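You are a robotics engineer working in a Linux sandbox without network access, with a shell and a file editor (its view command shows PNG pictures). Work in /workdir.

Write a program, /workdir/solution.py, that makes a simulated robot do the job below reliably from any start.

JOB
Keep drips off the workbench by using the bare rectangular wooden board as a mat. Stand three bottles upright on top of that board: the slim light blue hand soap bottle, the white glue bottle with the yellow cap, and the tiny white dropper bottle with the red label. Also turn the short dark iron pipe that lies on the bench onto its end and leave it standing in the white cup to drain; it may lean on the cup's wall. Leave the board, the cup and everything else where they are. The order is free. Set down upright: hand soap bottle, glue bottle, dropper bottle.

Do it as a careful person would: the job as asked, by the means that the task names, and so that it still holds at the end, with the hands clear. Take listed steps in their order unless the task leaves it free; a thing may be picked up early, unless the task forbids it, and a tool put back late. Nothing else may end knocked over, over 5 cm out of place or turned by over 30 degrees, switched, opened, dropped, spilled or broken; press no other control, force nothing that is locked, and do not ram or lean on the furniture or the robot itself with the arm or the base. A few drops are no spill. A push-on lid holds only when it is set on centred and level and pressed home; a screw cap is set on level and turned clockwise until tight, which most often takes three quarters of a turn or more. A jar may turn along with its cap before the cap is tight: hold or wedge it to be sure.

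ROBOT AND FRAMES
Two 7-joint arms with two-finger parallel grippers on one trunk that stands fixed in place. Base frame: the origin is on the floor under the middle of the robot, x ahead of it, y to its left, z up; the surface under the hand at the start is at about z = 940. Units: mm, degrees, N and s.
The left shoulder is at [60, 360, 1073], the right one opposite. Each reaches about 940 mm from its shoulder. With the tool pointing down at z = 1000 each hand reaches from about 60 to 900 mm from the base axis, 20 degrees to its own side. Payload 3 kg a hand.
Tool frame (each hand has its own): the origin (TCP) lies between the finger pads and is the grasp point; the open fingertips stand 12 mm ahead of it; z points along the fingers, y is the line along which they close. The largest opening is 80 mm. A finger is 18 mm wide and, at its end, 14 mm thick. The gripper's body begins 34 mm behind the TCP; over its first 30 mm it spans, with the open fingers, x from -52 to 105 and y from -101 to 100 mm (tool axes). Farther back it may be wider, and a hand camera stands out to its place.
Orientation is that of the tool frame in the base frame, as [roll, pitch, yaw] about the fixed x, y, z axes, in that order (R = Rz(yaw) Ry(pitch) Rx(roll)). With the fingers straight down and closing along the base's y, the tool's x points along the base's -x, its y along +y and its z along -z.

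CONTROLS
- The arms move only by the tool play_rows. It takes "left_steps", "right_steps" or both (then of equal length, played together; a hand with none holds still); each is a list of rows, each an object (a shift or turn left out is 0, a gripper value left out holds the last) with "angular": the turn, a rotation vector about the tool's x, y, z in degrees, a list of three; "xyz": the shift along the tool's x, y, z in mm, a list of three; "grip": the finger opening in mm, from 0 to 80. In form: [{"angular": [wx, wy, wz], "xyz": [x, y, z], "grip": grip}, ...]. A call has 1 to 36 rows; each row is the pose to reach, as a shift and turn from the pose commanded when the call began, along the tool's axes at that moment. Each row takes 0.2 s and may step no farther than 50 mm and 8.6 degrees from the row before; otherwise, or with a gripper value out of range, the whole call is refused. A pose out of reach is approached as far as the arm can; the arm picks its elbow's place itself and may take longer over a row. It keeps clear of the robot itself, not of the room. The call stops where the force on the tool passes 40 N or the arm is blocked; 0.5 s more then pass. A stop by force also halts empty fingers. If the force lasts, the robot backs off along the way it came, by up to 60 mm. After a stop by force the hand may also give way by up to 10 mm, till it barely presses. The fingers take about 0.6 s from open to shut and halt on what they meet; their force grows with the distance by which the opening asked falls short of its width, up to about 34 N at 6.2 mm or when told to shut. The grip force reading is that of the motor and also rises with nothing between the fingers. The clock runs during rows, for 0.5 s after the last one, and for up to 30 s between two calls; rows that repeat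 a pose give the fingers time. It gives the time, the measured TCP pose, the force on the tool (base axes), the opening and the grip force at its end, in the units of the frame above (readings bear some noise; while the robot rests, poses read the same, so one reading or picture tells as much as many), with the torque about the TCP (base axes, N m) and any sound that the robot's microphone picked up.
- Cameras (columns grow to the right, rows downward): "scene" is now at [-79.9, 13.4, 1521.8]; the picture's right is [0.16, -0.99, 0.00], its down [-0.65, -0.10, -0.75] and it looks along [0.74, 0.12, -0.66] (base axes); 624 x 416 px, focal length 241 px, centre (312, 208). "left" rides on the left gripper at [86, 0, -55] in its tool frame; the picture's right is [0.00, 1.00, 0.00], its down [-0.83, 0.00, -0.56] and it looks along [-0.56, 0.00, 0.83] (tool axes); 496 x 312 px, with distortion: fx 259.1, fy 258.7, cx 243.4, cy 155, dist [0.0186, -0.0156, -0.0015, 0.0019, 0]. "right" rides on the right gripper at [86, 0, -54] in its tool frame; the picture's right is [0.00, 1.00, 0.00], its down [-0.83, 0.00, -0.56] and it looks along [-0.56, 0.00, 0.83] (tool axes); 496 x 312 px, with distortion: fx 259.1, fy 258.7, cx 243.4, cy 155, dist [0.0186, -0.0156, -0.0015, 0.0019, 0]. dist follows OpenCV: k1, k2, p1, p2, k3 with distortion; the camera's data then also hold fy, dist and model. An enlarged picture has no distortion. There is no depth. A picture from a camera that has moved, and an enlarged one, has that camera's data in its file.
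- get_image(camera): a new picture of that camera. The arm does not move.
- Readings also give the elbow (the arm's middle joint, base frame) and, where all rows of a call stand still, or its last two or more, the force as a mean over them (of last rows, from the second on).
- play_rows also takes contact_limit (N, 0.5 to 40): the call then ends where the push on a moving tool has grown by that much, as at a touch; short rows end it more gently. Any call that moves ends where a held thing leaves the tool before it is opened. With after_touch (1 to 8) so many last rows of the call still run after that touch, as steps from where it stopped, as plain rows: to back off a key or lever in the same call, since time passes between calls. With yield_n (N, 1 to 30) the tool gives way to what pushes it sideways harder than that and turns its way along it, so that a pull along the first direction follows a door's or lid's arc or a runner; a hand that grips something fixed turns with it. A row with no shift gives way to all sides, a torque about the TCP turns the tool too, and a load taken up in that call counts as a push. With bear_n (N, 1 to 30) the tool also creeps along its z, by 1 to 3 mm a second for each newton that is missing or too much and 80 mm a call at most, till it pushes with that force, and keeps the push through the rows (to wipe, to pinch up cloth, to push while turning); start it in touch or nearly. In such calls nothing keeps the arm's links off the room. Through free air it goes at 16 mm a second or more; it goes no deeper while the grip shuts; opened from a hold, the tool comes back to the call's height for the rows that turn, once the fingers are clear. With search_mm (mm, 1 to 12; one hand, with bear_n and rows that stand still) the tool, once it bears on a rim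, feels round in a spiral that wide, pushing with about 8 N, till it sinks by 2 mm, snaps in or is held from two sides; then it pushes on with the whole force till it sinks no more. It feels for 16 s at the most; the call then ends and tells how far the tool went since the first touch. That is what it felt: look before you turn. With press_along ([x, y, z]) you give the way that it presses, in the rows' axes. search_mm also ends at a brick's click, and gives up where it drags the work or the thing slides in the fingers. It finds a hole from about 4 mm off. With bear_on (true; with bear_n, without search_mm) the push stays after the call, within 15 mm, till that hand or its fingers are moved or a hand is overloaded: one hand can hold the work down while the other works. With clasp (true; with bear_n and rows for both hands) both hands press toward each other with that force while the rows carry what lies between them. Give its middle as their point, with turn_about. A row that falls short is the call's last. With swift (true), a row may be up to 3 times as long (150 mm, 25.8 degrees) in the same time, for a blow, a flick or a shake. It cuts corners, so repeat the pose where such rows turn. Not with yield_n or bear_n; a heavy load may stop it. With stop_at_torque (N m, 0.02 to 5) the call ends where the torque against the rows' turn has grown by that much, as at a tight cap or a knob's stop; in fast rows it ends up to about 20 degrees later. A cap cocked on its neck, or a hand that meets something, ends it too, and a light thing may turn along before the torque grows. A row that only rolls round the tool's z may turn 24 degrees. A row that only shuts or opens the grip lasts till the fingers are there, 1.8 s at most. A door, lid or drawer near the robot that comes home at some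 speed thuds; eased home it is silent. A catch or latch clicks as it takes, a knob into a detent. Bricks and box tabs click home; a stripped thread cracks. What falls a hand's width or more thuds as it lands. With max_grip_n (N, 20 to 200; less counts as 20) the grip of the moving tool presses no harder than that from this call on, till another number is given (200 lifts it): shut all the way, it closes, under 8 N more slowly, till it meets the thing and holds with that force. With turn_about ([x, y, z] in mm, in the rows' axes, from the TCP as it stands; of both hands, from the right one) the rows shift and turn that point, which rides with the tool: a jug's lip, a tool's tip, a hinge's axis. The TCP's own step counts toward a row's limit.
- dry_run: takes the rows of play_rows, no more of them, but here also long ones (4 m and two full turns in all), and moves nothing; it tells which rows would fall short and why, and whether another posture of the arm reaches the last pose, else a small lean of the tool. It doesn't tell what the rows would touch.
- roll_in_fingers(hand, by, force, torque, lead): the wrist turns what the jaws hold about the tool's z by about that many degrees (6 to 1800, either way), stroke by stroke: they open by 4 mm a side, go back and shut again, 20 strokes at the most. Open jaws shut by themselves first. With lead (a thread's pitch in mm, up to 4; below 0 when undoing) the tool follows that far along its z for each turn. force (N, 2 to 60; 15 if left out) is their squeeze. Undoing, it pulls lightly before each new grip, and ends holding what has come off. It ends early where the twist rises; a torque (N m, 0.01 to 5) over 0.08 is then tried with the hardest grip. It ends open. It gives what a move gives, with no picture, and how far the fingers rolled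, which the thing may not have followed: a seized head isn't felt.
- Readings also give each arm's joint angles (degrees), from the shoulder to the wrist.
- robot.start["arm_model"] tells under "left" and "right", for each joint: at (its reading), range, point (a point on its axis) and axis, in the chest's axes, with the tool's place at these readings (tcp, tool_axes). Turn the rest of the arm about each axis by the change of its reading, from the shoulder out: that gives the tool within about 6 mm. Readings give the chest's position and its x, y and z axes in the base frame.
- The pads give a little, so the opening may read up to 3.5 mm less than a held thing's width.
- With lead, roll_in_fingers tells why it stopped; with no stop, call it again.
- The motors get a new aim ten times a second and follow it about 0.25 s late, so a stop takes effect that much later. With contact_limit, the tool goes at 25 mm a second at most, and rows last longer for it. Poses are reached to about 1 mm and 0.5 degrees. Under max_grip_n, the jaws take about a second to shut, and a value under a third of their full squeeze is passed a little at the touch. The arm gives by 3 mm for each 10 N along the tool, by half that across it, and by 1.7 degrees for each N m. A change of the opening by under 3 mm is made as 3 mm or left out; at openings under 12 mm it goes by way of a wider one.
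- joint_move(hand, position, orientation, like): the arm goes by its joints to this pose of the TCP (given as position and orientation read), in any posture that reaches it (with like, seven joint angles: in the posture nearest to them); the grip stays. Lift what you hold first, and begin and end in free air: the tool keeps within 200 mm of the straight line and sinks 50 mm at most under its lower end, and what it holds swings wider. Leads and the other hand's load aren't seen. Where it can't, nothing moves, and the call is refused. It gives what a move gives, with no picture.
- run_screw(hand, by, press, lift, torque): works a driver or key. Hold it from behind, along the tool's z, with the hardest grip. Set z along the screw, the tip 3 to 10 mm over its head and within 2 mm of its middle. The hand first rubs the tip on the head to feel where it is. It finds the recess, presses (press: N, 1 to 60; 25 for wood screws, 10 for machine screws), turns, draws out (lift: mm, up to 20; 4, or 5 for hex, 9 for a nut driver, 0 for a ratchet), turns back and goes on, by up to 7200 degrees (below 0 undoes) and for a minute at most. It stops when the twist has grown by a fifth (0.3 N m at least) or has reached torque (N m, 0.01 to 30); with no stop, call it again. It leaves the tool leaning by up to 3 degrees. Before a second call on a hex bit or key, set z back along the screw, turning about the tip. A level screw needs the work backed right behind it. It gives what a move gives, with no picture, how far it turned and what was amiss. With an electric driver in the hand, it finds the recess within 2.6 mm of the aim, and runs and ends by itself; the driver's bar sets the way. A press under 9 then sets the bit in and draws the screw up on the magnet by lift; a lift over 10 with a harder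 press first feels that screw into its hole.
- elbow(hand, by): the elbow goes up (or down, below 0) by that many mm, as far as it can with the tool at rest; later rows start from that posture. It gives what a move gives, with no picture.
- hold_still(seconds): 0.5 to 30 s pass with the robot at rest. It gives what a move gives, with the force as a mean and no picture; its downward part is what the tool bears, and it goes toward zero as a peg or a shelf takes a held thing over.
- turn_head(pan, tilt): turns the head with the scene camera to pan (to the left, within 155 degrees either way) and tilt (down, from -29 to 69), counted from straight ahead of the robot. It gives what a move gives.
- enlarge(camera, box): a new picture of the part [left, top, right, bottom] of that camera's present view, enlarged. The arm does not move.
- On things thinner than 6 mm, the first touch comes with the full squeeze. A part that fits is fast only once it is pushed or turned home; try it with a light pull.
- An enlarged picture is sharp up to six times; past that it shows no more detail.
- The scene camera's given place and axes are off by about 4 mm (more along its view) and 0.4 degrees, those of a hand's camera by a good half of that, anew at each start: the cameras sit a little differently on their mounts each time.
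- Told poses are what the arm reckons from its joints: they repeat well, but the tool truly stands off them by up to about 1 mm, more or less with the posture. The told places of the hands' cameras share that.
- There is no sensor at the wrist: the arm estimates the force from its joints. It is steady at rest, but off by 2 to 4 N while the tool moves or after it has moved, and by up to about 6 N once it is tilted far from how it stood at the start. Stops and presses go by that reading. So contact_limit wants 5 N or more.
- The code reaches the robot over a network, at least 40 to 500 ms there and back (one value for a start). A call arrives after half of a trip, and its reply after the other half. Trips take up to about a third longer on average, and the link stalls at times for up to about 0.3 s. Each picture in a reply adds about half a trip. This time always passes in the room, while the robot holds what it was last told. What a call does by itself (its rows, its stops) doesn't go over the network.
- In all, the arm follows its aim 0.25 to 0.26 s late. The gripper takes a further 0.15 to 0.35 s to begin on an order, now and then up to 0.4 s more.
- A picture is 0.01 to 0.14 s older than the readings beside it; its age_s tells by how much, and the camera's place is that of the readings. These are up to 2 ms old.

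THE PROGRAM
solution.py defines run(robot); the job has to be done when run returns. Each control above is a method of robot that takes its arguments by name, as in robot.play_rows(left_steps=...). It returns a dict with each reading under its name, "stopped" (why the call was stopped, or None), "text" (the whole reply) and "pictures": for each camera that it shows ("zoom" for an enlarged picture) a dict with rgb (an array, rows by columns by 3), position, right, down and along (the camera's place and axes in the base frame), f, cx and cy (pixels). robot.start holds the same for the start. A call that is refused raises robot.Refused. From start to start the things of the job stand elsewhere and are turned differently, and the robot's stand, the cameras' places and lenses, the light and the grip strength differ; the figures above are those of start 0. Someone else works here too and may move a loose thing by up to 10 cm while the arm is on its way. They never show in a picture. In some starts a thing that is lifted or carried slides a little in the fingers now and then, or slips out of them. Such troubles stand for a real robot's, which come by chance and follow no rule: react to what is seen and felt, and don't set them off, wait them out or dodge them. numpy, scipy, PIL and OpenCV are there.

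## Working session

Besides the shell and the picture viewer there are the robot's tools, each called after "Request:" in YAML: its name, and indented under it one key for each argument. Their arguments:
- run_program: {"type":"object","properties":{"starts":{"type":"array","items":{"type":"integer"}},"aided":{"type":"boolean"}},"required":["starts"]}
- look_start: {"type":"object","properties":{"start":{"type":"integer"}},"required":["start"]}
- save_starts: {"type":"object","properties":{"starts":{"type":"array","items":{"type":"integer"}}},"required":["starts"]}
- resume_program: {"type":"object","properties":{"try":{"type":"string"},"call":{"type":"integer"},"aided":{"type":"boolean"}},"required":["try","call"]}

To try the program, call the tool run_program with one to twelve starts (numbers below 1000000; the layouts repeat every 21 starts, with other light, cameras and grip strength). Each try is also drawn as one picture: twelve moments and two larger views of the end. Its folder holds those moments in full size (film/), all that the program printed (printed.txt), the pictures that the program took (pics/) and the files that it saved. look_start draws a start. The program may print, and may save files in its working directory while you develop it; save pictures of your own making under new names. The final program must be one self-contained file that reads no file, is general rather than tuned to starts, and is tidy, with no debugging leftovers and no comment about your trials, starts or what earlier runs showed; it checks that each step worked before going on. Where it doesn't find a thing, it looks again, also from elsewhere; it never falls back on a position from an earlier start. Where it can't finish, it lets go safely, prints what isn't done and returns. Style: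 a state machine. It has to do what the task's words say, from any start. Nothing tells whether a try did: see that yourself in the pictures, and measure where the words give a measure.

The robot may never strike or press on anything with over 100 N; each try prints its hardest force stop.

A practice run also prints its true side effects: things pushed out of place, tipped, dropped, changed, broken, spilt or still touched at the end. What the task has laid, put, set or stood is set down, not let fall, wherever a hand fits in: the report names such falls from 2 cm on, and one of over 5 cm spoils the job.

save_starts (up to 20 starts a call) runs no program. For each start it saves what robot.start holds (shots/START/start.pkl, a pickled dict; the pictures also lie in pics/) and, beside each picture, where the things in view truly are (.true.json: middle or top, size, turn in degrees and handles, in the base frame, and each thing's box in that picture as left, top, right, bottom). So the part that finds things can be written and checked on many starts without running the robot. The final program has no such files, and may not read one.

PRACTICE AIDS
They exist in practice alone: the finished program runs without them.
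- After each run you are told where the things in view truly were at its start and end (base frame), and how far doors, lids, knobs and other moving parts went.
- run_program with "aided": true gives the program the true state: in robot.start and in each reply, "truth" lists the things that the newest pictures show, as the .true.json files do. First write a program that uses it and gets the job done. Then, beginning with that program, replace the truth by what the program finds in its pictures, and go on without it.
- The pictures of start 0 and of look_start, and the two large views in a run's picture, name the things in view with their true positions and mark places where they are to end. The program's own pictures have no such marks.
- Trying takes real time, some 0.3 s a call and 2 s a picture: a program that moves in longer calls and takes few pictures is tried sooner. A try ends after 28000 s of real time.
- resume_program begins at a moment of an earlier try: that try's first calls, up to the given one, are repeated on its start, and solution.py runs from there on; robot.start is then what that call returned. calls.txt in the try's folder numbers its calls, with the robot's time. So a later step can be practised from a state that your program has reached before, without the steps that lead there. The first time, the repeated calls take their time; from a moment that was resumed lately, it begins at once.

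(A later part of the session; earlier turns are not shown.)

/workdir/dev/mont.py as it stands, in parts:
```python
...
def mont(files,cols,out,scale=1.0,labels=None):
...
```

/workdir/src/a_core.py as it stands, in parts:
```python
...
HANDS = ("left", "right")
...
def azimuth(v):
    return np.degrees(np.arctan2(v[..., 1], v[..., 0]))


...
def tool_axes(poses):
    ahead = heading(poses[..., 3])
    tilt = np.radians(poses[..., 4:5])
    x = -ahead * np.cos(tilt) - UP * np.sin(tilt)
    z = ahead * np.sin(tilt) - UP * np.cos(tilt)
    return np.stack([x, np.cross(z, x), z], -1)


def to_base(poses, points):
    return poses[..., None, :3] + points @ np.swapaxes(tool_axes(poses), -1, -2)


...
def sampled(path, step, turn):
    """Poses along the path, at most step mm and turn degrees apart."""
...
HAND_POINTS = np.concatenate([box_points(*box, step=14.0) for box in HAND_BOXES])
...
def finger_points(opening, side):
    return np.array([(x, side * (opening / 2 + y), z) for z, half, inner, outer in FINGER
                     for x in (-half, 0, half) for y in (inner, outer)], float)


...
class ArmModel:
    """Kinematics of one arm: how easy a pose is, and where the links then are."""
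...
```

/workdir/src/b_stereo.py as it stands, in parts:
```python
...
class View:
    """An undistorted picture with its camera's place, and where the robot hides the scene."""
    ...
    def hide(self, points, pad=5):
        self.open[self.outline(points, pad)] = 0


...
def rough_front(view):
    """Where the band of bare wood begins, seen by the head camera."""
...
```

```bash
cd /workdir; cat solution.py; cat dev/base.py dev/mont.py dev/fuse0.py; cat runs/006_start0/calls.txt | head -30; ls runs/005_start0 runs/005_start0/*
```

```text
import numpy as np, pickle, time
from scipy.spatial.transform import Rotation as Rot
def pose(r,h):
    return np.array(r[h+'_position'],float), Rot.from_euler('xyz',r[h+'_orientation'],degrees=True).as_matrix()
DOWN=np.diag([-1.,1,-1])
def rz(a): return Rot.from_euler('z',a,degrees=True).as_matrix()
def ry(a): return Rot.from_euler('y',a,degrees=True).as_matrix()
def rx(a): return Rot.from_euler('x',a,degrees=True).as_matrix()
def ori(az,tilt,spin=0): return rz(az)@ry(-tilt)@DOWN@rz(spin)
class B:
    def __init__(s,robot): s.robot=robot; s.r=robot.start
    def rows(s,h,p,R,step=40,grip=None):
        p0,R0=pose(s.r,h)
        d=R0.T@(np.array(p,float)-p0); w=Rot.from_matrix(R0.T@R).as_rotvec(degrees=True)
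        n=int(max(1,np.ceil(np.linalg.norm(d)/step),np.ceil(np.linalg.norm(w)/8)))
        rows=[dict(xyz=(d*k/n).tolist(),angular=(w*k/n).tolist()) for k in range(1,n+1)]
        if grip is not None:
            for r in rows: r['grip']=grip
        return rows
    def go(s,h,p,R,step=40,grip=None,**k):
        s.r=s.robot.play_rows(**{h+'_steps':s.rows(h,p,R,step,grip)},**k)
        p1,R1=pose(s.r,h)
        print('go',h,np.round(p,1),'err',np.round(p1-p,1),round(np.degrees(Rot.from_matrix(R1.T@R).magnitude()),2),s.r['stopped'],s.r[h+'_joint angles'],list(s.r.get('pictures',{})))
        return s.r
import io,contextlib
def run(robot):
    b=B(robot); log=open('log.txt','w')
    def go(*a,**k):
        with contextlib.redirect_stdout(log): return b.go(*a,**k)
    def grip(h,g,**k):
        b.r=robot.play_rows(**{h+'_steps':[dict(grip=g)]},**k)
    def rep(tag,h,name=None):
        s=f"{tag}: pos {b.r[h+'_position']} w {b.r[h+'_grip_width']} gf {b.r[h+'_grip_force']} F {b.r[h+'_force']} stop {b.r['stopped']}"
        if name:
            for t in robot.get_image(camera='scene')['truth']:
                if t['name']==name: s+=f" | {t['centre']} tilt {t['tilt']} yaw {t['yaw']}"
        extra=[l for l in b.r['text'].split('\n') if not l.startswith(('left_','right_','chest','head','t:','left joints','right joints'))]
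        print(s,extra,file=log)
    D=ori(0,0)
    n='water test dropper bottle'
    go('left',[597,151,1100],D,grip=45)
    for z in (1022,1014,1005):
        go('left',[597,151,z],D); grip('left',0); rep('drop close',"left",n)
        if z>1005: grip('left',45)
    go('left',[597,151,1075],D); rep('lift','left',n)
    go('left',[600,0,1075],D); rep('carry','left',n)
    go('left',[600,0,1035],D,contact_limit=5); rep('touch','left',n)
    grip('left',45); rep('open','left',n); go('left',[600,0,1200],D); rep('away','left',n)
    go('left',[550,250,1250],D)
    n='wood glue bottle'
    go('right',[549,-276,1200],D,grip=50)
    for z in (1085,1093,1102):
        go('right',[549,-276,z],D); grip('right',0); rep('glue close','right',n)
        if z<1100: grip('right',50)
    go('right',[549,-276,1170],D); rep('lift','right',n)
    go('right',[650,-65,1170],D); rep('carry','right',n)
    go('right',[650,-65,1130],D,contact_limit=5); rep('touch','right',n)
    grip('right',50); rep('open','right',n); go('right',[650,-65,1280],D); rep('away','right',n)
    go('right',[500,-300,1280],D)
    n='hand cleaner bottle'
    R=ori(0,35); P=np.array([812,152,1120.])
    go('left',P-70*R[:,2],R,grip=50); go('left',P,R); grip('left',0); rep('soap close','left',n)
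    go('left',P+[0,0,70],R); rep('lift','left',n)
    go('left',[700,20,1190],ori(-30,35)); rep('carry','left',n)
    go('left',[715,5,1150],ori(-30,35),contact_limit=5); rep('touch','left',n)
    grip('left',50); rep('open','left',n); go('left',[650,40,1260],ori(-30,35)); rep('away','left',n)
    n='iron pipe nipple'
    R=ori(59-180,0); a=-R[:,0]; P=np.array([674,279,954.])-15*a
    go('left',[600,279,1260],D); go('left',P+[0,0,200],R,grip=50); go('left',P,R,contact_limit=10); grip('left',0); rep('pipe close','left',n)
    go('left',P+[0,0,200],R); rep('lift','left',n)
    R=ori(-90,0); L=np.array([420,50,1120.])
    go('left',L,R); rep('offer','left',n)
    E=L+[0,-65,0]; R2=ori(90,-90)@rz(0)
    R2=np.array([[0,0,1.],[1,0,0],[0,1,0]]).T
    go('right',[420,-330,1250],ori(90,30),grip=50)
    for nm,R2 in (('camdown',ori(90,90)),):
        print(robot.dry_run(right_steps=b.rows('right',E+[0,-80,0],R2))['text'],file=log)
    go('right',E+[0,-100,0],R2); rep('pre','right',n); robot.get_image(camera='right')
    go('right',E+[0,15,0],R2,contact_limit=10); rep('in','right',n)
    grip('right',0); rep('both','right',n); rep('both','left')
    grip('left',50); rep('left open','right',n)
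    go('left',L+[0,60,100],R); rep('left away','right',n)
    go('right',[450,-250,1200],ori(90,0)); rep('down','right',n)
    go('right',[657,-300,1200],ori(0,0)); rep('over','right',n)
    go('right',[657,-300,1060],ori(0,0)); rep('over','right',n); robot.get_image(camera='right')
    go('right',[657,-300,1015],ori(0,0),contact_limit=5); rep('touch','right',n)
    grip('right',38); rep('open','right',n); go('right',[657,-300,1200],D); rep('away','right',n)
    log.close()
import numpy as np, pickle, time
from scipy.spatial.transform import Rotation as Rot
def pose(r,h):
    return np.array(r[h+'_position'],float), Rot.from_euler('xyz',r[h+'_orientation'],degrees=True).as_matrix()
DOWN=np.diag([-1.,1,-1])
def rz(a): return Rot.from_euler('z',a,degrees=True).as_matrix()
def ry(a): return Rot.from_euler('y',a,degrees=True).as_matrix()
def rx(a): return Rot.from_euler('x',a,degrees=True).as_matrix()
def ori(az,tilt,spin=0): return rz(az)@ry(-tilt)@DOWN@rz(spin)
class B:
    def __init__(s,robot): s.robot=robot; s.r=robot.start
    def rows(s,h,p,R,step=40,grip=None):
        p0,R0=pose(s.r,h)
        d=R0.T@(np.array(p,float)-p0); w=Rot.from_matrix(R0.T@R).as_rotvec(degrees=True)
        n=int(max(1,np.ceil(np.linalg.norm(d)/step),np.ceil(np.linalg.norm(w)/8)))
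        rows=[dict(xyz=(d*k/n).tolist(),angular=(w*k/n).tolist()) for k in range(1,n+1)]
        if grip is not None:
            for r in rows: r['grip']=grip
        return rows
    def go(s,h,p,R,step=40,grip=None,**k):
        s.r=s.robot.play_rows(**{h+'_steps':s.rows(h,p,R,step,grip)},**k)
        p1,R1=pose(s.r,h)
        print('go',h,np.round(p,1),'err',np.round(p1-p,1),round(np.degrees(Rot.from_matrix(R1.T@R).magnitude()),2),s.r['stopped'],s.r[h+'_joint angles'],list(s.r.get('pictures',{})))
        return s.r
import sys,cv2,numpy as np
def mont(files,cols,out,scale=1.0,labels=None):
    ims=[cv2.imread(f) if isinstance(f,str) else f for f in files]
    ims=[cv2.resize(i,None,fx=scale,fy=scale,interpolation=cv2.INTER_CUBIC if scale>1 else cv2.INTER_AREA) for i in ims]
    h=max(i.shape[0] for i in ims); w=max(i.shape[1] for i in ims)
    rows=(len(ims)+cols-1)//cols
    M=np.zeros((rows*h,cols*w,3),np.uint8)
    for k,i in enumerate(ims):
        r,c=divmod(k,cols); M[r*h:r*h+i.shape[0],c*w:c*w+i.shape[1]]=i
        if labels: cv2.putText(M,str(labels[k]),(c*w+3,r*h+14),0,0.5,(0,255,255),1)
    cv2.imwrite(out,M)
import sys; sys.path.insert(0,'dev')
from stereo0 import *
def fuse(V,x0,y0,nx,ny,c=4.):
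    G=np.array([[0,c,x0],[c,0,y0],[0,0,1.]])
    Z=BENCH+2+4*np.arange(70); gain=np.zeros((len(Z),nx,ny),'f4')
    for v in V:
        zz=np.nan_to_num(v.z,nan=0).astype('f4')
        for k,z in enumerate(Z):
            s=cv2.warpPerspective(zz,v.plane(z)@G,(ny,nx),flags=cv2.INTER_NEAREST|cv2.WARP_INVERSE_MAP)
            d=s-z; ok=s>0
            gain[k]+=np.where(ok&(d<-2),-1,np.where((d>=-2)&(d<14),1.0,np.where(d>=14,0.08,0)))
    cum=np.concatenate([np.zeros((1,nx,ny),'f4'),np.cumsum(gain,0)])
    return BENCH+4.*cum.argmax(0)
def show(H,x0,y0,T,c=4.,s=2):
    im=cv2.applyColorMap(np.clip((H-920)*255/300,0,255).astype('u1'),cv2.COLORMAP_TURBO)
    im=cv2.resize(im,None,fx=s,fy=s,interpolation=0)
    for t in T.values():
        if 'size' in t:
            b=cv2.boxPoints(((t['centre'][0],t['centre'][1]),tuple(t['size'][:2]),t['yaw']))
            q=np.c_[((b[:,1]-y0)/c+.5)*s,((b[:,0]-x0)/c+.5)*s]
            cv2.polylines(im,[np.round(q).astype('i4')],True,(255,255,255),1)
    return im[::-1,::-1]
if __name__=='__main__':
    ims=[]
    for d in sys.argv[1:]:
        o=pickle.load(open(d+'/survey.pkl','rb')); zs=pickle.load(open(d+'/z.pkl','rb'))
        V=[View(p,t) for h,p,t in o['views']]
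        for v,(h,z) in zip(V,zs): v.z=z
        t=time.time(); H=fuse(V,o['xe'],-700,170,340); print(time.time()-t)
        ims.append(show(H,o['xe'],-700,o['truth'],s=2))
    mont(ims,2,'dev/m1.png',1.25)
1 2.1 s play_rows
2 3.5 s play_rows
3 5.5 s play_rows
4 5.9 s get_image
5 7.6 s play_rows
6 8.7 s play_rows
7 10.8 s play_rows
8 11.2 s get_image
9 13.0 s play_rows
10 14.1 s play_rows
11 16.1 s play_rows
12 16.5 s get_image
13 18.0 s play_rows
14 18.4 s get_image
15 20.3 s play_rows
16 20.8 s get_image
17 23.6 s play_rows
18 23.9 s get_image
19 25.6 s play_rows
20 26.1 s get_image
21 28.0 s play_rows
22 28.4 s get_image
23 30.9 s play_rows
24 32.5 s play_rows
25 34.0 s play_rows
26 35.5 s play_rows
27 35.9 s get_image
28 37.6 s play_rows
29 38.7 s play_rows
30 40.7 s play_rows
runs/005_start0/calls.txt
runs/005_start0/film.png
runs/005_start0/printed.txt
runs/005_start0/solution.py
runs/005_start0/survey.pkl
runs/005_start0/z.pkl

runs/005_start0:
calls.txt
film
film.png
pics
printed.txt
solution.py
survey.pkl
z.pkl

runs/005_start0/film:
00_0s.png
01_0s.png
02_5s.png
03_5s.png
04_11s.png
05_11s.png
06_18s.png
07_18s.png
08_25s.png
09_25s.png
10_30s.png
11_30s.png

runs/005_start0/pics:
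000_left.json
000_left.png
000_right.json
000_right.png
000_scene.json
000_scene.png
002_left.json
002_left.png
003_right.json
003_right.png
005_left.json
005_left.png
006_right.json
006_right.png
009_left.json
009_left.png
010_right.json
010_right.png
013_left.json
013_left.png
014_right.json
014_right.png
016_left.json
016_left.png
017_right.json
017_right.png
020_left.json
020_left.png
021_right.json
021_right.png
023_left.json
023_left.png
024_right.json
024_right.png
027_left.json
027_left.png
028_right.json
028_right.png
030_left.json
030_left.png
031_right.json
031_right.png
```

View /workdir/start0/pics/000_scene.png

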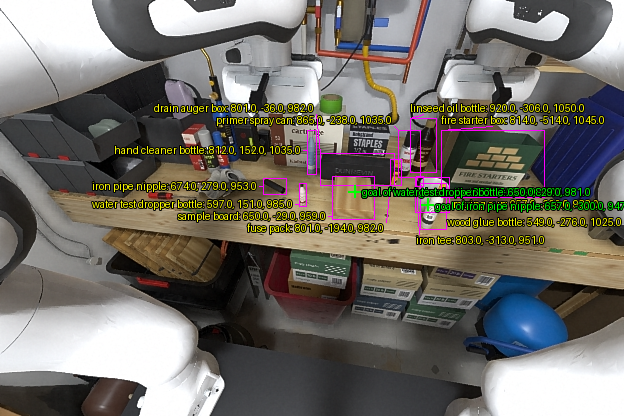

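```bash
cd /workdir; sed -n 26,200p runs/005_start0/solution.py; python3 - <<'E'
import sys; sys.path.insert(0,'dev')
from mont import mont
import glob
f=sorted(glob.glob('runs/005_start0/pics/*left.png'))[1:]+sorted(glob.glob('runs/005_start0/pics/*right.png'))[1:]
mont([f[i] for i in (0,1,2,6,7,8,9,10,11)],3,'dev/m1.png',1.0)
E
```

```text
def edge(p):
    xs=np.arange(0,1100,5.); ys=np.arange(-300,300,5.)
    P=np.stack(np.broadcast_arrays(xs[:,None],ys[None],940.),-1)-p['position']
    z=P@p['along']; u=p['cx']+p['f']*(P@p['right'])/z; v=p['cy']+p['f']*(P@p['down'])/z
    im=cv2.remap(cv2.GaussianBlur(p['rgb'],(0,0),1),u.astype('f4'),v.astype('f4'),1).astype(float)+4
    rg=np.log(im[...,0]/im[...,1]); gb=np.log(im[...,1]/im[...,2])
    wood=(rg>0)&(rg<0.42)&(gb>0.12)&(gb<0.75)&(im.max(-1)>50)
    c=np.r_[0,np.cumsum(wood.mean(1))]; i=np.arange(20,len(xs)-30); sc=(c[i+30]-c[i])/30-(c[i]-c[i-20])/20
    return xs[i[sc.argmax()]]
def both(b,goals):
    D={};n=1
    for h,(p,R) in goals.items():
        p0,R0=pose(b.r,h)
        d=R0.T@(np.array(p,float)-p0); w=Rot.from_matrix(R0.T@R).as_rotvec(degrees=True)
        n=int(max(n,np.ceil(np.linalg.norm(d)/40),np.ceil(np.linalg.norm(w)/8))); D[h]=d,w
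    b.r=b.robot.play_rows(**{h+'_steps':[dict(xyz=(d*k/n).tolist(),angular=(w*k/n).tolist()) for k in range(1,n+1)] for h,(d,w) in D.items()})
    for h,(p,R) in goals.items():
        e=np.linalg.norm(pose(b.r,h)[0]-p)
        if e>3 or b.r['stopped']: print('off',h,p,e,b.r['stopped'])
def run(robot):
    b=B(robot); out={'views':[],'truth':{t['name']:t for t in robot.start['truth']},'start':robot.start}
    xe=edge(robot.start['pictures']['scene']); out['xe']=xe
    for i,dx in enumerate((140,60,-20)):
        for dy in ((-100,0,100) if i%2==0 else (100,0,-100)):
            both(b,{'left':([xe+dx+90,200+dy,1310],ori(0,5)),'right':([xe+dx+90,-280+dy,1310],ori(0,5))})
            for h in ('left','right'):
                r=robot.get_image(camera=h); out['views'].append((h,r['pictures'][h],pose(b.r,h)))
                for t in r.get('truth',[]): out['truth'][t['name']]=t
    pickle.dump(out,open('survey.pkl','wb'))
```

View /workdir/dev/m1.png

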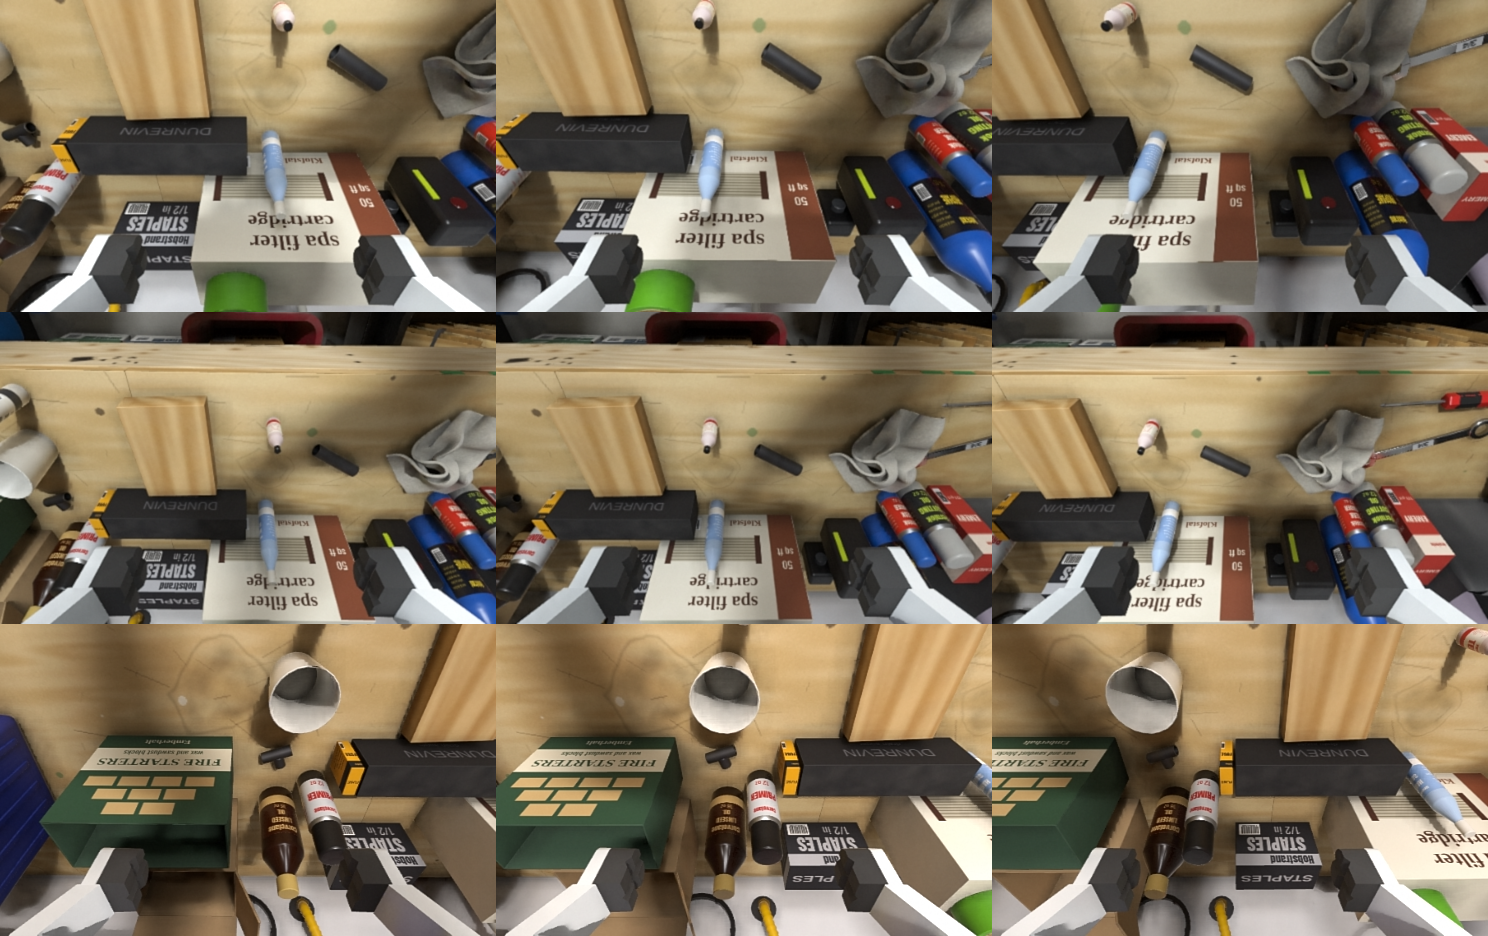

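```bash
cd /workdir; cat > src/e_rig.py <<'E'
# -------------------------------------------------------------------- the rig

class Setback(Exception):
    """A step did not work."""


class Rig:
    """The robot's arms and cameras, in terms of poses and views."""

    def __init__(self, robot):
        self.robot = robot
        self.arms = {hand: ArmModel(hand, robot.start) for hand in HANDS}
        self.poses = {hand: np.zeros(5) for hand in HANDS}
        self.note(robot.start)

    def note(self, reading):
        self.reading = reading
        for hand in HANDS:
            position, axes = self.frame(hand)
            before = self.poses[hand][3]
            yaw = before + (azimuth(axes[:, 1]) - 90 - before + 180) % 360 - 180
            self.poses[hand] = np.r_[position, yaw, np.degrees(np.arctan2(-axes[2, 0], -axes[2, 2]))]

    def frame(self, hand):
        turn = Rotation.from_euler("xyz", self.reading[f"{hand}_orientation"], degrees=True)
        return np.array(self.reading[f"{hand}_position"], float), turn.as_matrix()

    def width(self, hand):
        return self.reading[f"{hand}_grip_width"]

    def rows(self, hand, poses):
        position, axes = self.frame(hand)
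        turns = Rotation.from_matrix(axes.T @ tool_axes(poses)).as_rotvec(degrees=True)
        return [{"xyz": shift.tolist(), "angular": turn.tolist()}
                for shift, turn in zip((poses[:, :3] - position) @ axes, turns)]

    def reaches(self, hand, path):
        """Whether the arm can follow the path from where it is."""
        poses = sampled([self.poses[hand]] + list(path), 1000, 60)[1:]
        return "fall short" not in self.robot.dry_run(**{f"{hand}_steps": self.rows(hand, poses)})["text"]

    def play(self, goals, step, **options):
        """Moves the hands straight to their goals; gives the reason if that is stopped."""
        gaps = np.array([goal - self.poses[hand] for hand, goal in goals.items()])
        shifts = np.linalg.norm(gaps[:, :3], axis=1).max() / step
        turns = np.linalg.norm(gaps[:, 3:], axis=1).max() / min(7, step / 4)
        count = int(np.ceil(max(shifts, turns, 1)))
        lines = {hand: np.linspace(self.poses[hand], goal, count + 1)[1:] for hand, goal in goals.items()}
        for part in np.array_split(np.arange(count), np.ceil(max(count / 34, np.abs(gaps[:, 3:]).max() / 90))):
            part = np.append(part, part[-1])
            self.note(self.robot.play_rows(**{f"{hand}_steps": self.rows(hand, line[part]) for hand, line in lines.items()}, **options))
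            if self.reading["stopped"]:
                return self.reading["stopped"]
            for hand, line in lines.items():
                miss = self.poses[hand] - line[part[-1]]
                if np.linalg.norm(miss[:3]) > 6 or np.linalg.norm(miss[3:]) > 3:
                    raise Setback(f"the {hand} hand fell short")
        return None

    def move(self, goals, step=40, **options):
        stopped = self.play(goals, step, **options)
        if stopped:
            raise Setback(stopped)

    def grip(self, hand, opening):
        self.note(self.robot.play_rows(**{f"{hand}_steps": [{"grip": float(min(opening, 80))}, {}]}))

    def look(self, camera):
        """A new view, with the robot's own body masked."""
        view = View(camera, self.robot.get_image(camera=camera)["pictures"][camera])
        for hand in HANDS:
            for side in (1, -1):
                points = to_base(self.poses[hand], finger_points(self.width(hand), side))
                view.hide(points[:18])
                view.hide(points[12:])
            if hand != camera:
                view.hide(to_base(self.poses[hand], HAND_POINTS))
        return view


E
cat > dev/survey_only.py <<'E'
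import pickle
def run(robot):
    rig=Rig(robot); out={'views':[],'truth':{t['name']:t for t in robot.start['truth']},'start':robot.start}
    gi=robot.get_image
    class R:
        def __getattr__(s,k): return getattr(robot,k)
        def get_image(s,camera):
            r=gi(camera=camera); out['views'].append((camera,r['pictures'][camera],dict(rig.reading,pictures=None,truth=None)))
            for t in r.get('truth',[]): out['truth'][t['name']]=t
            return r
    rig.robot=R()
    xe=rough_front(View('scene',robot.start['pictures']['scene'])); out['xe']=xe
    for i,x in enumerate(np.linspace(min(xe+300,660),xe+60,4)):
        for dy in (-100,0,100)[::(-1)**i]:
            try: rig.move({'left':np.array([x,200+dy,1310,0,5.]),'right':np.array([x,-280+dy,1310,0,5.])})
            except Setback as e: print(x,dy,e)
            for h in HANDS: rig.look(h)
    pickle.dump(out,open('survey.pkl','wb'))
E
cat src/a_core.py src/b_stereo.py src/e_rig.py dev/survey_only.py > solution.py; python3 -c "import solution"; df -h /workdir | tail -1
```

```text
/dev/vda        252G  1.6G   80G   2% /
```

Request:
run_program:
  starts: [0,1,2,3,4,5,6,7,8,9,10]
  aided: true

```text
start 0: the program ran to its end; ended at 37 s after 36 calls; force stops 0; side effects: none; picture: runs/007_start0/film.png
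truly, at the start (base frame, mm): hand cleaner bottle middle [812.0, 152.0, 1035.0], turned 1.0 degrees; sample board middle [650.0, -29.0, 959.0], turned -178.0 degrees; wood glue bottle middle [549.0, -276.0, 1025.0], turned 130.0 degrees; water test dropper bottle middle [597.0, 151.0, 985.0], turned 48.0 degrees; iron pipe nipple middle [674.0, 279.0, 953.0], turned -121.0 degrees; mixing cup middle [657.0, -300.0, 988.0], turned 4.0 degrees; primer spray can middle [865.0, -238.0, 1035.0], turned -90.0 degrees; fuse pack middle [801.0, -194.0, 982.0], turned -90.0 degrees; iron tee middle [803.0, -313.0, 951.0], turned -70.0 degrees; fire starter box middle [814.0, -514.0, 1045.0], turned -90.0 degrees; linseed oil bottle middle [920.0, -306.0, 1050.0], turned -90.0 degrees; drain auger box middle [801.0, -36.0, 982.0], turned -90.0 degrees
truly, at the end (base frame, mm): hand cleaner bottle middle [812.0, 152.0, 1035.0], turned 1.0 degrees; sample board middle [650.0, -29.0, 959.0], turned -178.0 degrees; wood glue bottle middle [549.0, -276.0, 1025.0], turned 130.0 degrees; water test dropper bottle middle [597.0, 151.0, 985.0], turned 48.0 degrees; iron pipe nipple middle [674.0, 279.0, 953.0], turned -121.0 degrees; mixing cup middle [657.0, -300.0, 988.0], turned 4.0 degrees
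truly, parts that move: heater cold valve turns from 0 (shut) to 90 (open) degrees: 90 at the start, 90 to 90 on the way, 90 at the end; torch gas knob turns from 0 (shut) to 120 (open) degrees: 0 at the start, 0 to 0 on the way, 0 at the end

start 1: the program ran to its end; ended at 37 s after 36 calls; force stops 0; side effects: none; picture: runs/007_start1/film.png
truly, at the start (base frame, mm): hand cleaner bottle middle [721.0, 295.0, 1035.0], turned -96.0 degrees; sample board middle [659.0, -101.0, 959.0], turned 157.0 degrees; wood glue bottle middle [759.0, -320.0, 1025.0], turned -158.0 degrees; water test dropper bottle middle [735.0, 144.0, 985.0], turned 97.0 degrees; iron pipe nipple middle [797.0, 234.0, 953.0], turned 84.0 degrees; mixing cup middle [632.0, -364.0, 988.0], turned -99.0 degrees; shop rag middle [714.0, 434.0, 960.0], its own corners [[648.0, 512.0, 943.0], [635.0, 406.0, 947.0], [715.0, 327.0, 947.0], [781.0, 483.0, 943.0]], 39% lying open; leak finder can middle [830.0, 480.0, 1025.0], turned -100.0 degrees; cutting oil can middle [810.0, 521.0, 1030.0], turned -80.0 degrees; laser level middle [940.0, 403.0, 1025.0], turned -90.0 degrees; propane torch middle [930.0, 500.0, 1186.0], turned -90.0 degrees; green tape roll middle [970.0, 40.0, 1199.0], turned -90.0 degrees; spa filter box middle [970.0, 130.0, 1057.0], turned -90.0 degrees
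truly, at the end (base frame, mm): hand cleaner bottle middle [721.0, 295.0, 1035.0], turned -96.0 degrees; sample board middle [659.0, -101.0, 959.0], turned 157.0 degrees; wood glue bottle middle [759.0, -320.0, 1025.0], turned -158.0 degrees; water test dropper bottle middle [735.0, 144.0, 985.0], turned 97.0 degrees; iron pipe nipple middle [797.0, 234.0, 953.0], turned 84.0 degrees; mixing cup middle [632.0, -364.0, 988.0], turned -99.0 degrees
truly, parts that move: torch gas knob turns from 0 (shut) to 120 (open) degrees: 0 at the start, 0 to 0 on the way, 0 at the end

start 2: the program ran to its end; ended at 23 s after 36 calls; force stops 0; side effects: none; picture: runs/007_start2/film.png
truly, at the start (base frame, mm): hand cleaner bottle middle [812.0, 250.0, 1035.0], turned -141.0 degrees; sample board middle [719.0, -79.0, 959.0], turned 89.0 degrees; wood glue bottle middle [608.0, -138.0, 1025.0], turned 52.0 degrees; water test dropper bottle middle [753.0, 81.0, 985.0], turned 174.0 degrees; iron pipe nipple middle [672.0, 214.0, 953.0], turned -117.0 degrees; mixing cup middle [709.0, -371.0, 988.0], turned -36.0 degrees
truly, at the end (base frame, mm): hand cleaner bottle middle [812.0, 250.0, 1035.0], turned -141.0 degrees; sample board middle [719.0, -79.0, 959.0], turned 89.0 degrees; wood glue bottle middle [608.0, -138.0, 1025.0], turned 52.0 degrees; water test dropper bottle middle [753.0, 81.0, 985.0], turned 174.0 degrees; iron pipe nipple middle [672.0, 214.0, 953.0], turned -117.0 degrees; mixing cup middle [709.0, -371.0, 988.0], turned -36.0 degrees
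truly, parts that move: torch gas knob turns from 0 (shut) to 120 (open) degrees: 0 at the start, 0 to 0 on the way, 0 at the end

start 3: the program ran to its end; ended at 27 s after 36 calls; force stops 0; side effects: none; picture: runs/007_start3/film.png
truly, at the start (base frame, mm): hand cleaner bottle middle [810.0, 242.0, 1035.0], turned 15.0 degrees; sample board middle [713.0, -63.0, 959.0], turned 98.0 degrees; wood glue bottle middle [758.0, -355.0, 1025.0], turned -77.0 degrees; water test dropper bottle middle [754.0, 100.0, 985.0], turned -78.0 degrees; iron pipe nipple middle [571.0, 66.0, 953.0], turned -93.0 degrees; mixing cup middle [662.0, -376.0, 988.0], turned -172.0 degrees; fuse pack middle [851.0, -244.0, 982.0], turned -90.0 degrees; primer spray can middle [915.0, -288.0, 1035.0], turned -90.0 degrees; iron tee middle [853.0, -363.0, 951.0], turned -70.0 degrees
truly, at the end (base frame, mm): hand cleaner bottle middle [810.0, 242.0, 1035.0], turned 15.0 degrees; sample board middle [713.0, -63.0, 959.0], turned 98.0 degrees; wood glue bottle middle [758.0, -355.0, 1025.0], turned -77.0 degrees; water test dropper bottle middle [754.0, 100.0, 985.0], turned -78.0 degrees; iron pipe nipple middle [571.0, 66.0, 953.0], turned -93.0 degrees; mixing cup middle [662.0, -376.0, 988.0], turned -172.0 degrees
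truly, parts that move: torch gas knob turns from 0 (shut) to 120 (open) degrees: 0 at the start, 0 to 0 on the way, 0 at the end

start 4: the program ran to its end; ended at 30 s after 36 calls; force stops 0; side effects: none; picture: runs/007_start4/film.png
truly, at the start (base frame, mm): hand cleaner bottle middle [934.0, 370.0, 1035.0], turned 179.0 degrees; sample board middle [699.0, -7.0, 959.0], turned 100.0 degrees; wood glue bottle middle [940.0, -89.0, 1025.0], turned 77.0 degrees; water test dropper bottle middle [698.0, 259.0, 985.0], turned 35.0 degrees; iron pipe nipple middle [816.0, 297.0, 953.0], turned 42.0 degrees; mixing cup middle [660.0, -401.0, 988.0], turned 143.0 degrees; shop rag middle [714.0, 484.0, 960.0], its own corners [[648.0, 562.0, 943.0], [635.0, 456.0, 947.0], [715.0, 377.0, 947.0], [781.0, 532.0, 943.0]], 39% lying open; leak finder can middle [830.0, 530.0, 1025.0], turned -100.0 degrees; cutting oil can middle [810.0, 571.0, 1030.0], turned -80.0 degrees
truly, at the end (base frame, mm): hand cleaner bottle middle [934.0, 370.0, 1035.0], turned 179.0 degrees; sample board middle [699.0, -7.0, 959.0], turned 100.0 degrees; wood glue bottle middle [940.0, -89.0, 1025.0], turned 77.0 degrees; water test dropper bottle middle [698.0, 259.0, 985.0], turned 35.0 degrees; iron pipe nipple middle [816.0, 297.0, 953.0], turned 42.0 degrees; mixing cup middle [660.0, -401.0, 988.0], turned 143.0 degrees
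truly, parts that move: torch gas knob turns from 0 (shut) to 120 (open) degrees: 0 at the start, 0 to 0 on the way, 0 at the end

start 5: the program ran to its end; ended at 32 s after 36 calls; force stops 0; side effects: none; picture: runs/007_start5/film.png
truly, at the start (base frame, mm): hand cleaner bottle middle [889.0, 273.0, 1035.0], turned 133.0 degrees; sample board middle [772.0, -56.0, 959.0], turned 86.0 degrees; wood glue bottle middle [812.0, -311.0, 1025.0], turned 169.0 degrees; water test dropper bottle middle [666.0, 150.0, 985.0], turned 38.0 degrees; iron pipe nipple middle [800.0, 276.0, 953.0], turned 23.0 degrees; mixing cup middle [675.0, -356.0, 988.0], turned -58.0 degrees
truly, at the end (base frame, mm): hand cleaner bottle middle [889.0, 273.0, 1035.0], turned 133.0 degrees; sample board middle [772.0, -56.0, 959.0], turned 86.0 degrees; wood glue bottle middle [812.0, -311.0, 1025.0], turned 169.0 degrees; water test dropper bottle middle [666.0, 150.0, 985.0], turned 38.0 degrees; iron pipe nipple middle [800.0, 276.0, 953.0], turned 23.0 degrees; mixing cup middle [675.0, -356.0, 988.0], turned -58.0 degrees
truly, parts that move: torch igniter button slides from 0 (shut) to 4 (open) mm: -0 at the start, -0 to -0 on the way, -0 at the end; torch gas knob turns from 0 (shut) to 120 (open) degrees: 0 at the start, 0 to 0 on the way, 0 at the end

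start 6: the program ran to its end; ended at 21 s after 36 calls; force stops 0; side effects: none; picture: runs/007_start6/film.png
truly, at the start (base frame, mm): hand cleaner bottle middle [716.0, 253.0, 1035.0], turned -52.0 degrees; sample board middle [686.0, -43.0, 959.0], turned -124.0 degrees; wood glue bottle middle [610.0, -251.0, 1025.0], turned 118.0 degrees; water test dropper bottle middle [594.0, 270.0, 985.0], turned 167.0 degrees; iron pipe nipple middle [674.0, 170.0, 953.0], turned 22.0 degrees; mixing cup middle [678.0, -412.0, 988.0], turned -121.0 degrees; fuse pack middle [851.0, -194.0, 982.0], turned -90.0 degrees
truly, at the end (base frame, mm): hand cleaner bottle middle [716.0, 253.0, 1035.0], turned -52.0 degrees; sample board middle [686.0, -43.0, 959.0], turned -124.0 degrees; wood glue bottle middle [610.0, -251.0, 1025.0], turned 118.0 degrees; water test dropper bottle middle [594.0, 270.0, 985.0], turned 167.0 degrees; iron pipe nipple middle [674.0, 170.0, 953.0], turned 22.0 degrees; mixing cup middle [678.0, -412.0, 988.0], turned -121.0 degrees
truly, parts that move: torch gas knob turns from 0 (shut) to 120 (open) degrees: 0 at the start, 0 to 0 on the way, 0 at the end

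start 7: the program ran to its end; ended at 27 s after 36 calls; force stops 0; side effects: none; picture: runs/007_start7/film.png
truly, at the start (base frame, mm): hand cleaner bottle middle [775.0, 192.0, 1035.0], turned -174.0 degrees; sample board middle [693.0, -26.0, 959.0], turned 88.0 degrees; wood glue bottle middle [674.0, -437.0, 1025.0], turned -109.0 degrees; water test dropper bottle middle [824.0, 119.0, 985.0], turned -14.0 degrees; iron pipe nipple middle [746.0, 268.0, 953.0], turned 30.0 degrees; mixing cup middle [713.0, -297.0, 988.0], turned 65.0 degrees
truly, at the end (base frame, mm): hand cleaner bottle middle [775.0, 192.0, 1035.0], turned -174.0 degrees; sample board middle [693.0, -26.0, 959.0], turned 88.0 degrees; wood glue bottle middle [674.0, -437.0, 1025.0], turned -109.0 degrees; water test dropper bottle middle [824.0, 119.0, 985.0], turned -14.0 degrees; iron pipe nipple middle [746.0, 268.0, 953.0], turned 30.0 degrees; mixing cup middle [713.0, -297.0, 988.0], turned 65.0 degrees
truly, parts that move: torch gas knob turns from 0 (shut) to 120 (open) degrees: 0 at the start, 0 to 0 on the way, 0 at the end

start 8: the program ran to its end; ended at 21 s after 36 calls; force stops 0; side effects: none; picture: runs/007_start8/film.png
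truly, at the start (base frame, mm): hand cleaner bottle middle [741.0, 272.0, 1035.0], turned 39.0 degrees; sample board middle [675.0, -65.0, 959.0], turned -88.0 degrees; wood glue bottle middle [628.0, -381.0, 1025.0], turned 37.0 degrees; water test dropper bottle middle [835.0, 208.0, 985.0], turned -162.0 degrees; iron pipe nipple middle [672.0, 142.0, 953.0], turned -46.0 degrees; mixing cup middle [738.0, -287.0, 988.0], turned -146.0 degrees; green tape roll middle [970.0, 40.0, 1199.0], turned -90.0 degrees
truly, at the end (base frame, mm): hand cleaner bottle middle [741.0, 272.0, 1035.0], turned 39.0 degrees; sample board middle [675.0, -65.0, 959.0], turned -88.0 degrees; wood glue bottle middle [628.0, -381.0, 1025.0], turned 37.0 degrees; water test dropper bottle middle [835.0, 208.0, 985.0], turned -162.0 degrees; iron pipe nipple middle [672.0, 142.0, 953.0], turned -46.0 degrees; mixing cup middle [738.0, -287.0, 988.0], turned -146.0 degrees
truly, parts that move: torch igniter button slides from 0 (shut) to 4 (open) mm: -0 at the start, -0 to -0 on the way, -0 at the end; torch gas knob turns from 0 (shut) to 120 (open) degrees: 0 at the start, 0 to 0 on the way, 0 at the end

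start 9: the program ran to its end; ended at 29 s after 36 calls; force stops 0; side effects: none; picture: runs/007_start9/film.png
truly, at the start (base frame, mm): hand cleaner bottle middle [864.0, 133.0, 1035.0], turned -163.0 degrees; sample board middle [701.0, -52.0, 959.0], turned -129.0 degrees; wood glue bottle middle [801.0, -264.0, 1025.0], turned -151.0 degrees; water test dropper bottle middle [857.0, 65.0, 985.0], turned 152.0 degrees; iron pipe nipple middle [750.0, 172.0, 953.0], turned -120.0 degrees; mixing cup middle [781.0, -438.0, 988.0], turned -6.0 degrees
truly, at the end (base frame, mm): hand cleaner bottle middle [864.0, 133.0, 1035.0], turned -163.0 degrees; sample board middle [701.0, -52.0, 959.0], turned -129.0 degrees; wood glue bottle middle [801.0, -264.0, 1025.0], turned -151.0 degrees; water test dropper bottle middle [857.0, 65.0, 985.0], turned 152.0 degrees; iron pipe nipple middle [750.0, 172.0, 953.0], turned -120.0 degrees; mixing cup middle [781.0, -438.0, 988.0], turned -6.0 degrees
truly, parts that move: torch gas knob turns from 0 (shut) to 120 (open) degrees: 0 at the start, 0 to 0 on the way, 0 at the end

start 10: the program ran to its end; ended at 27 s after 36 calls; force stops 0; side effects: none; picture: runs/007_start10/film.png
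truly, at the start (base frame, mm): hand cleaner bottle middle [802.0, 242.0, 1035.0], turned -119.0 degrees; sample board middle [623.0, 85.0, 959.0], turned 97.0 degrees; wood glue bottle middle [773.0, -365.0, 1025.0], turned 54.0 degrees; water test dropper bottle middle [850.0, 101.0, 985.0], turned 34.0 degrees; iron pipe nipple middle [664.0, 260.0, 953.0], turned -116.0 degrees; mixing cup middle [661.0, -362.0, 988.0], turned 37.0 degrees; shop rag middle [714.0, 434.0, 960.0], its own corners [[648.0, 512.0, 943.0], [635.0, 406.0, 947.0], [715.0, 327.0, 947.0], [781.0, 483.0, 943.0]], 39% lying open; leak finder can middle [830.0, 480.0, 1025.0], turned -100.0 degrees; green tape roll middle [970.0, 40.0, 1199.0], turned -90.0 degrees; cutting oil can middle [810.0, 521.0, 1030.0], turned -80.0 degrees
truly, at the end (base frame, mm): hand cleaner bottle middle [802.0, 242.0, 1035.0], turned -119.0 degrees; sample board middle [623.0, 85.0, 959.0], turned 97.0 degrees; wood glue bottle middle [773.0, -365.0, 1025.0], turned 54.0 degrees; water test dropper bottle middle [850.0, 101.0, 985.0], turned 34.0 degrees; iron pipe nipple middle [664.0, 260.0, 953.0], turned -116.0 degrees; mixing cup middle [661.0, -362.0, 988.0], turned 37.0 degrees
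truly, parts that move: torch gas knob turns from 0 (shut) to 120 (open) degrees: 0 at the start, 0 to 0 on the way, 0 at the end
```

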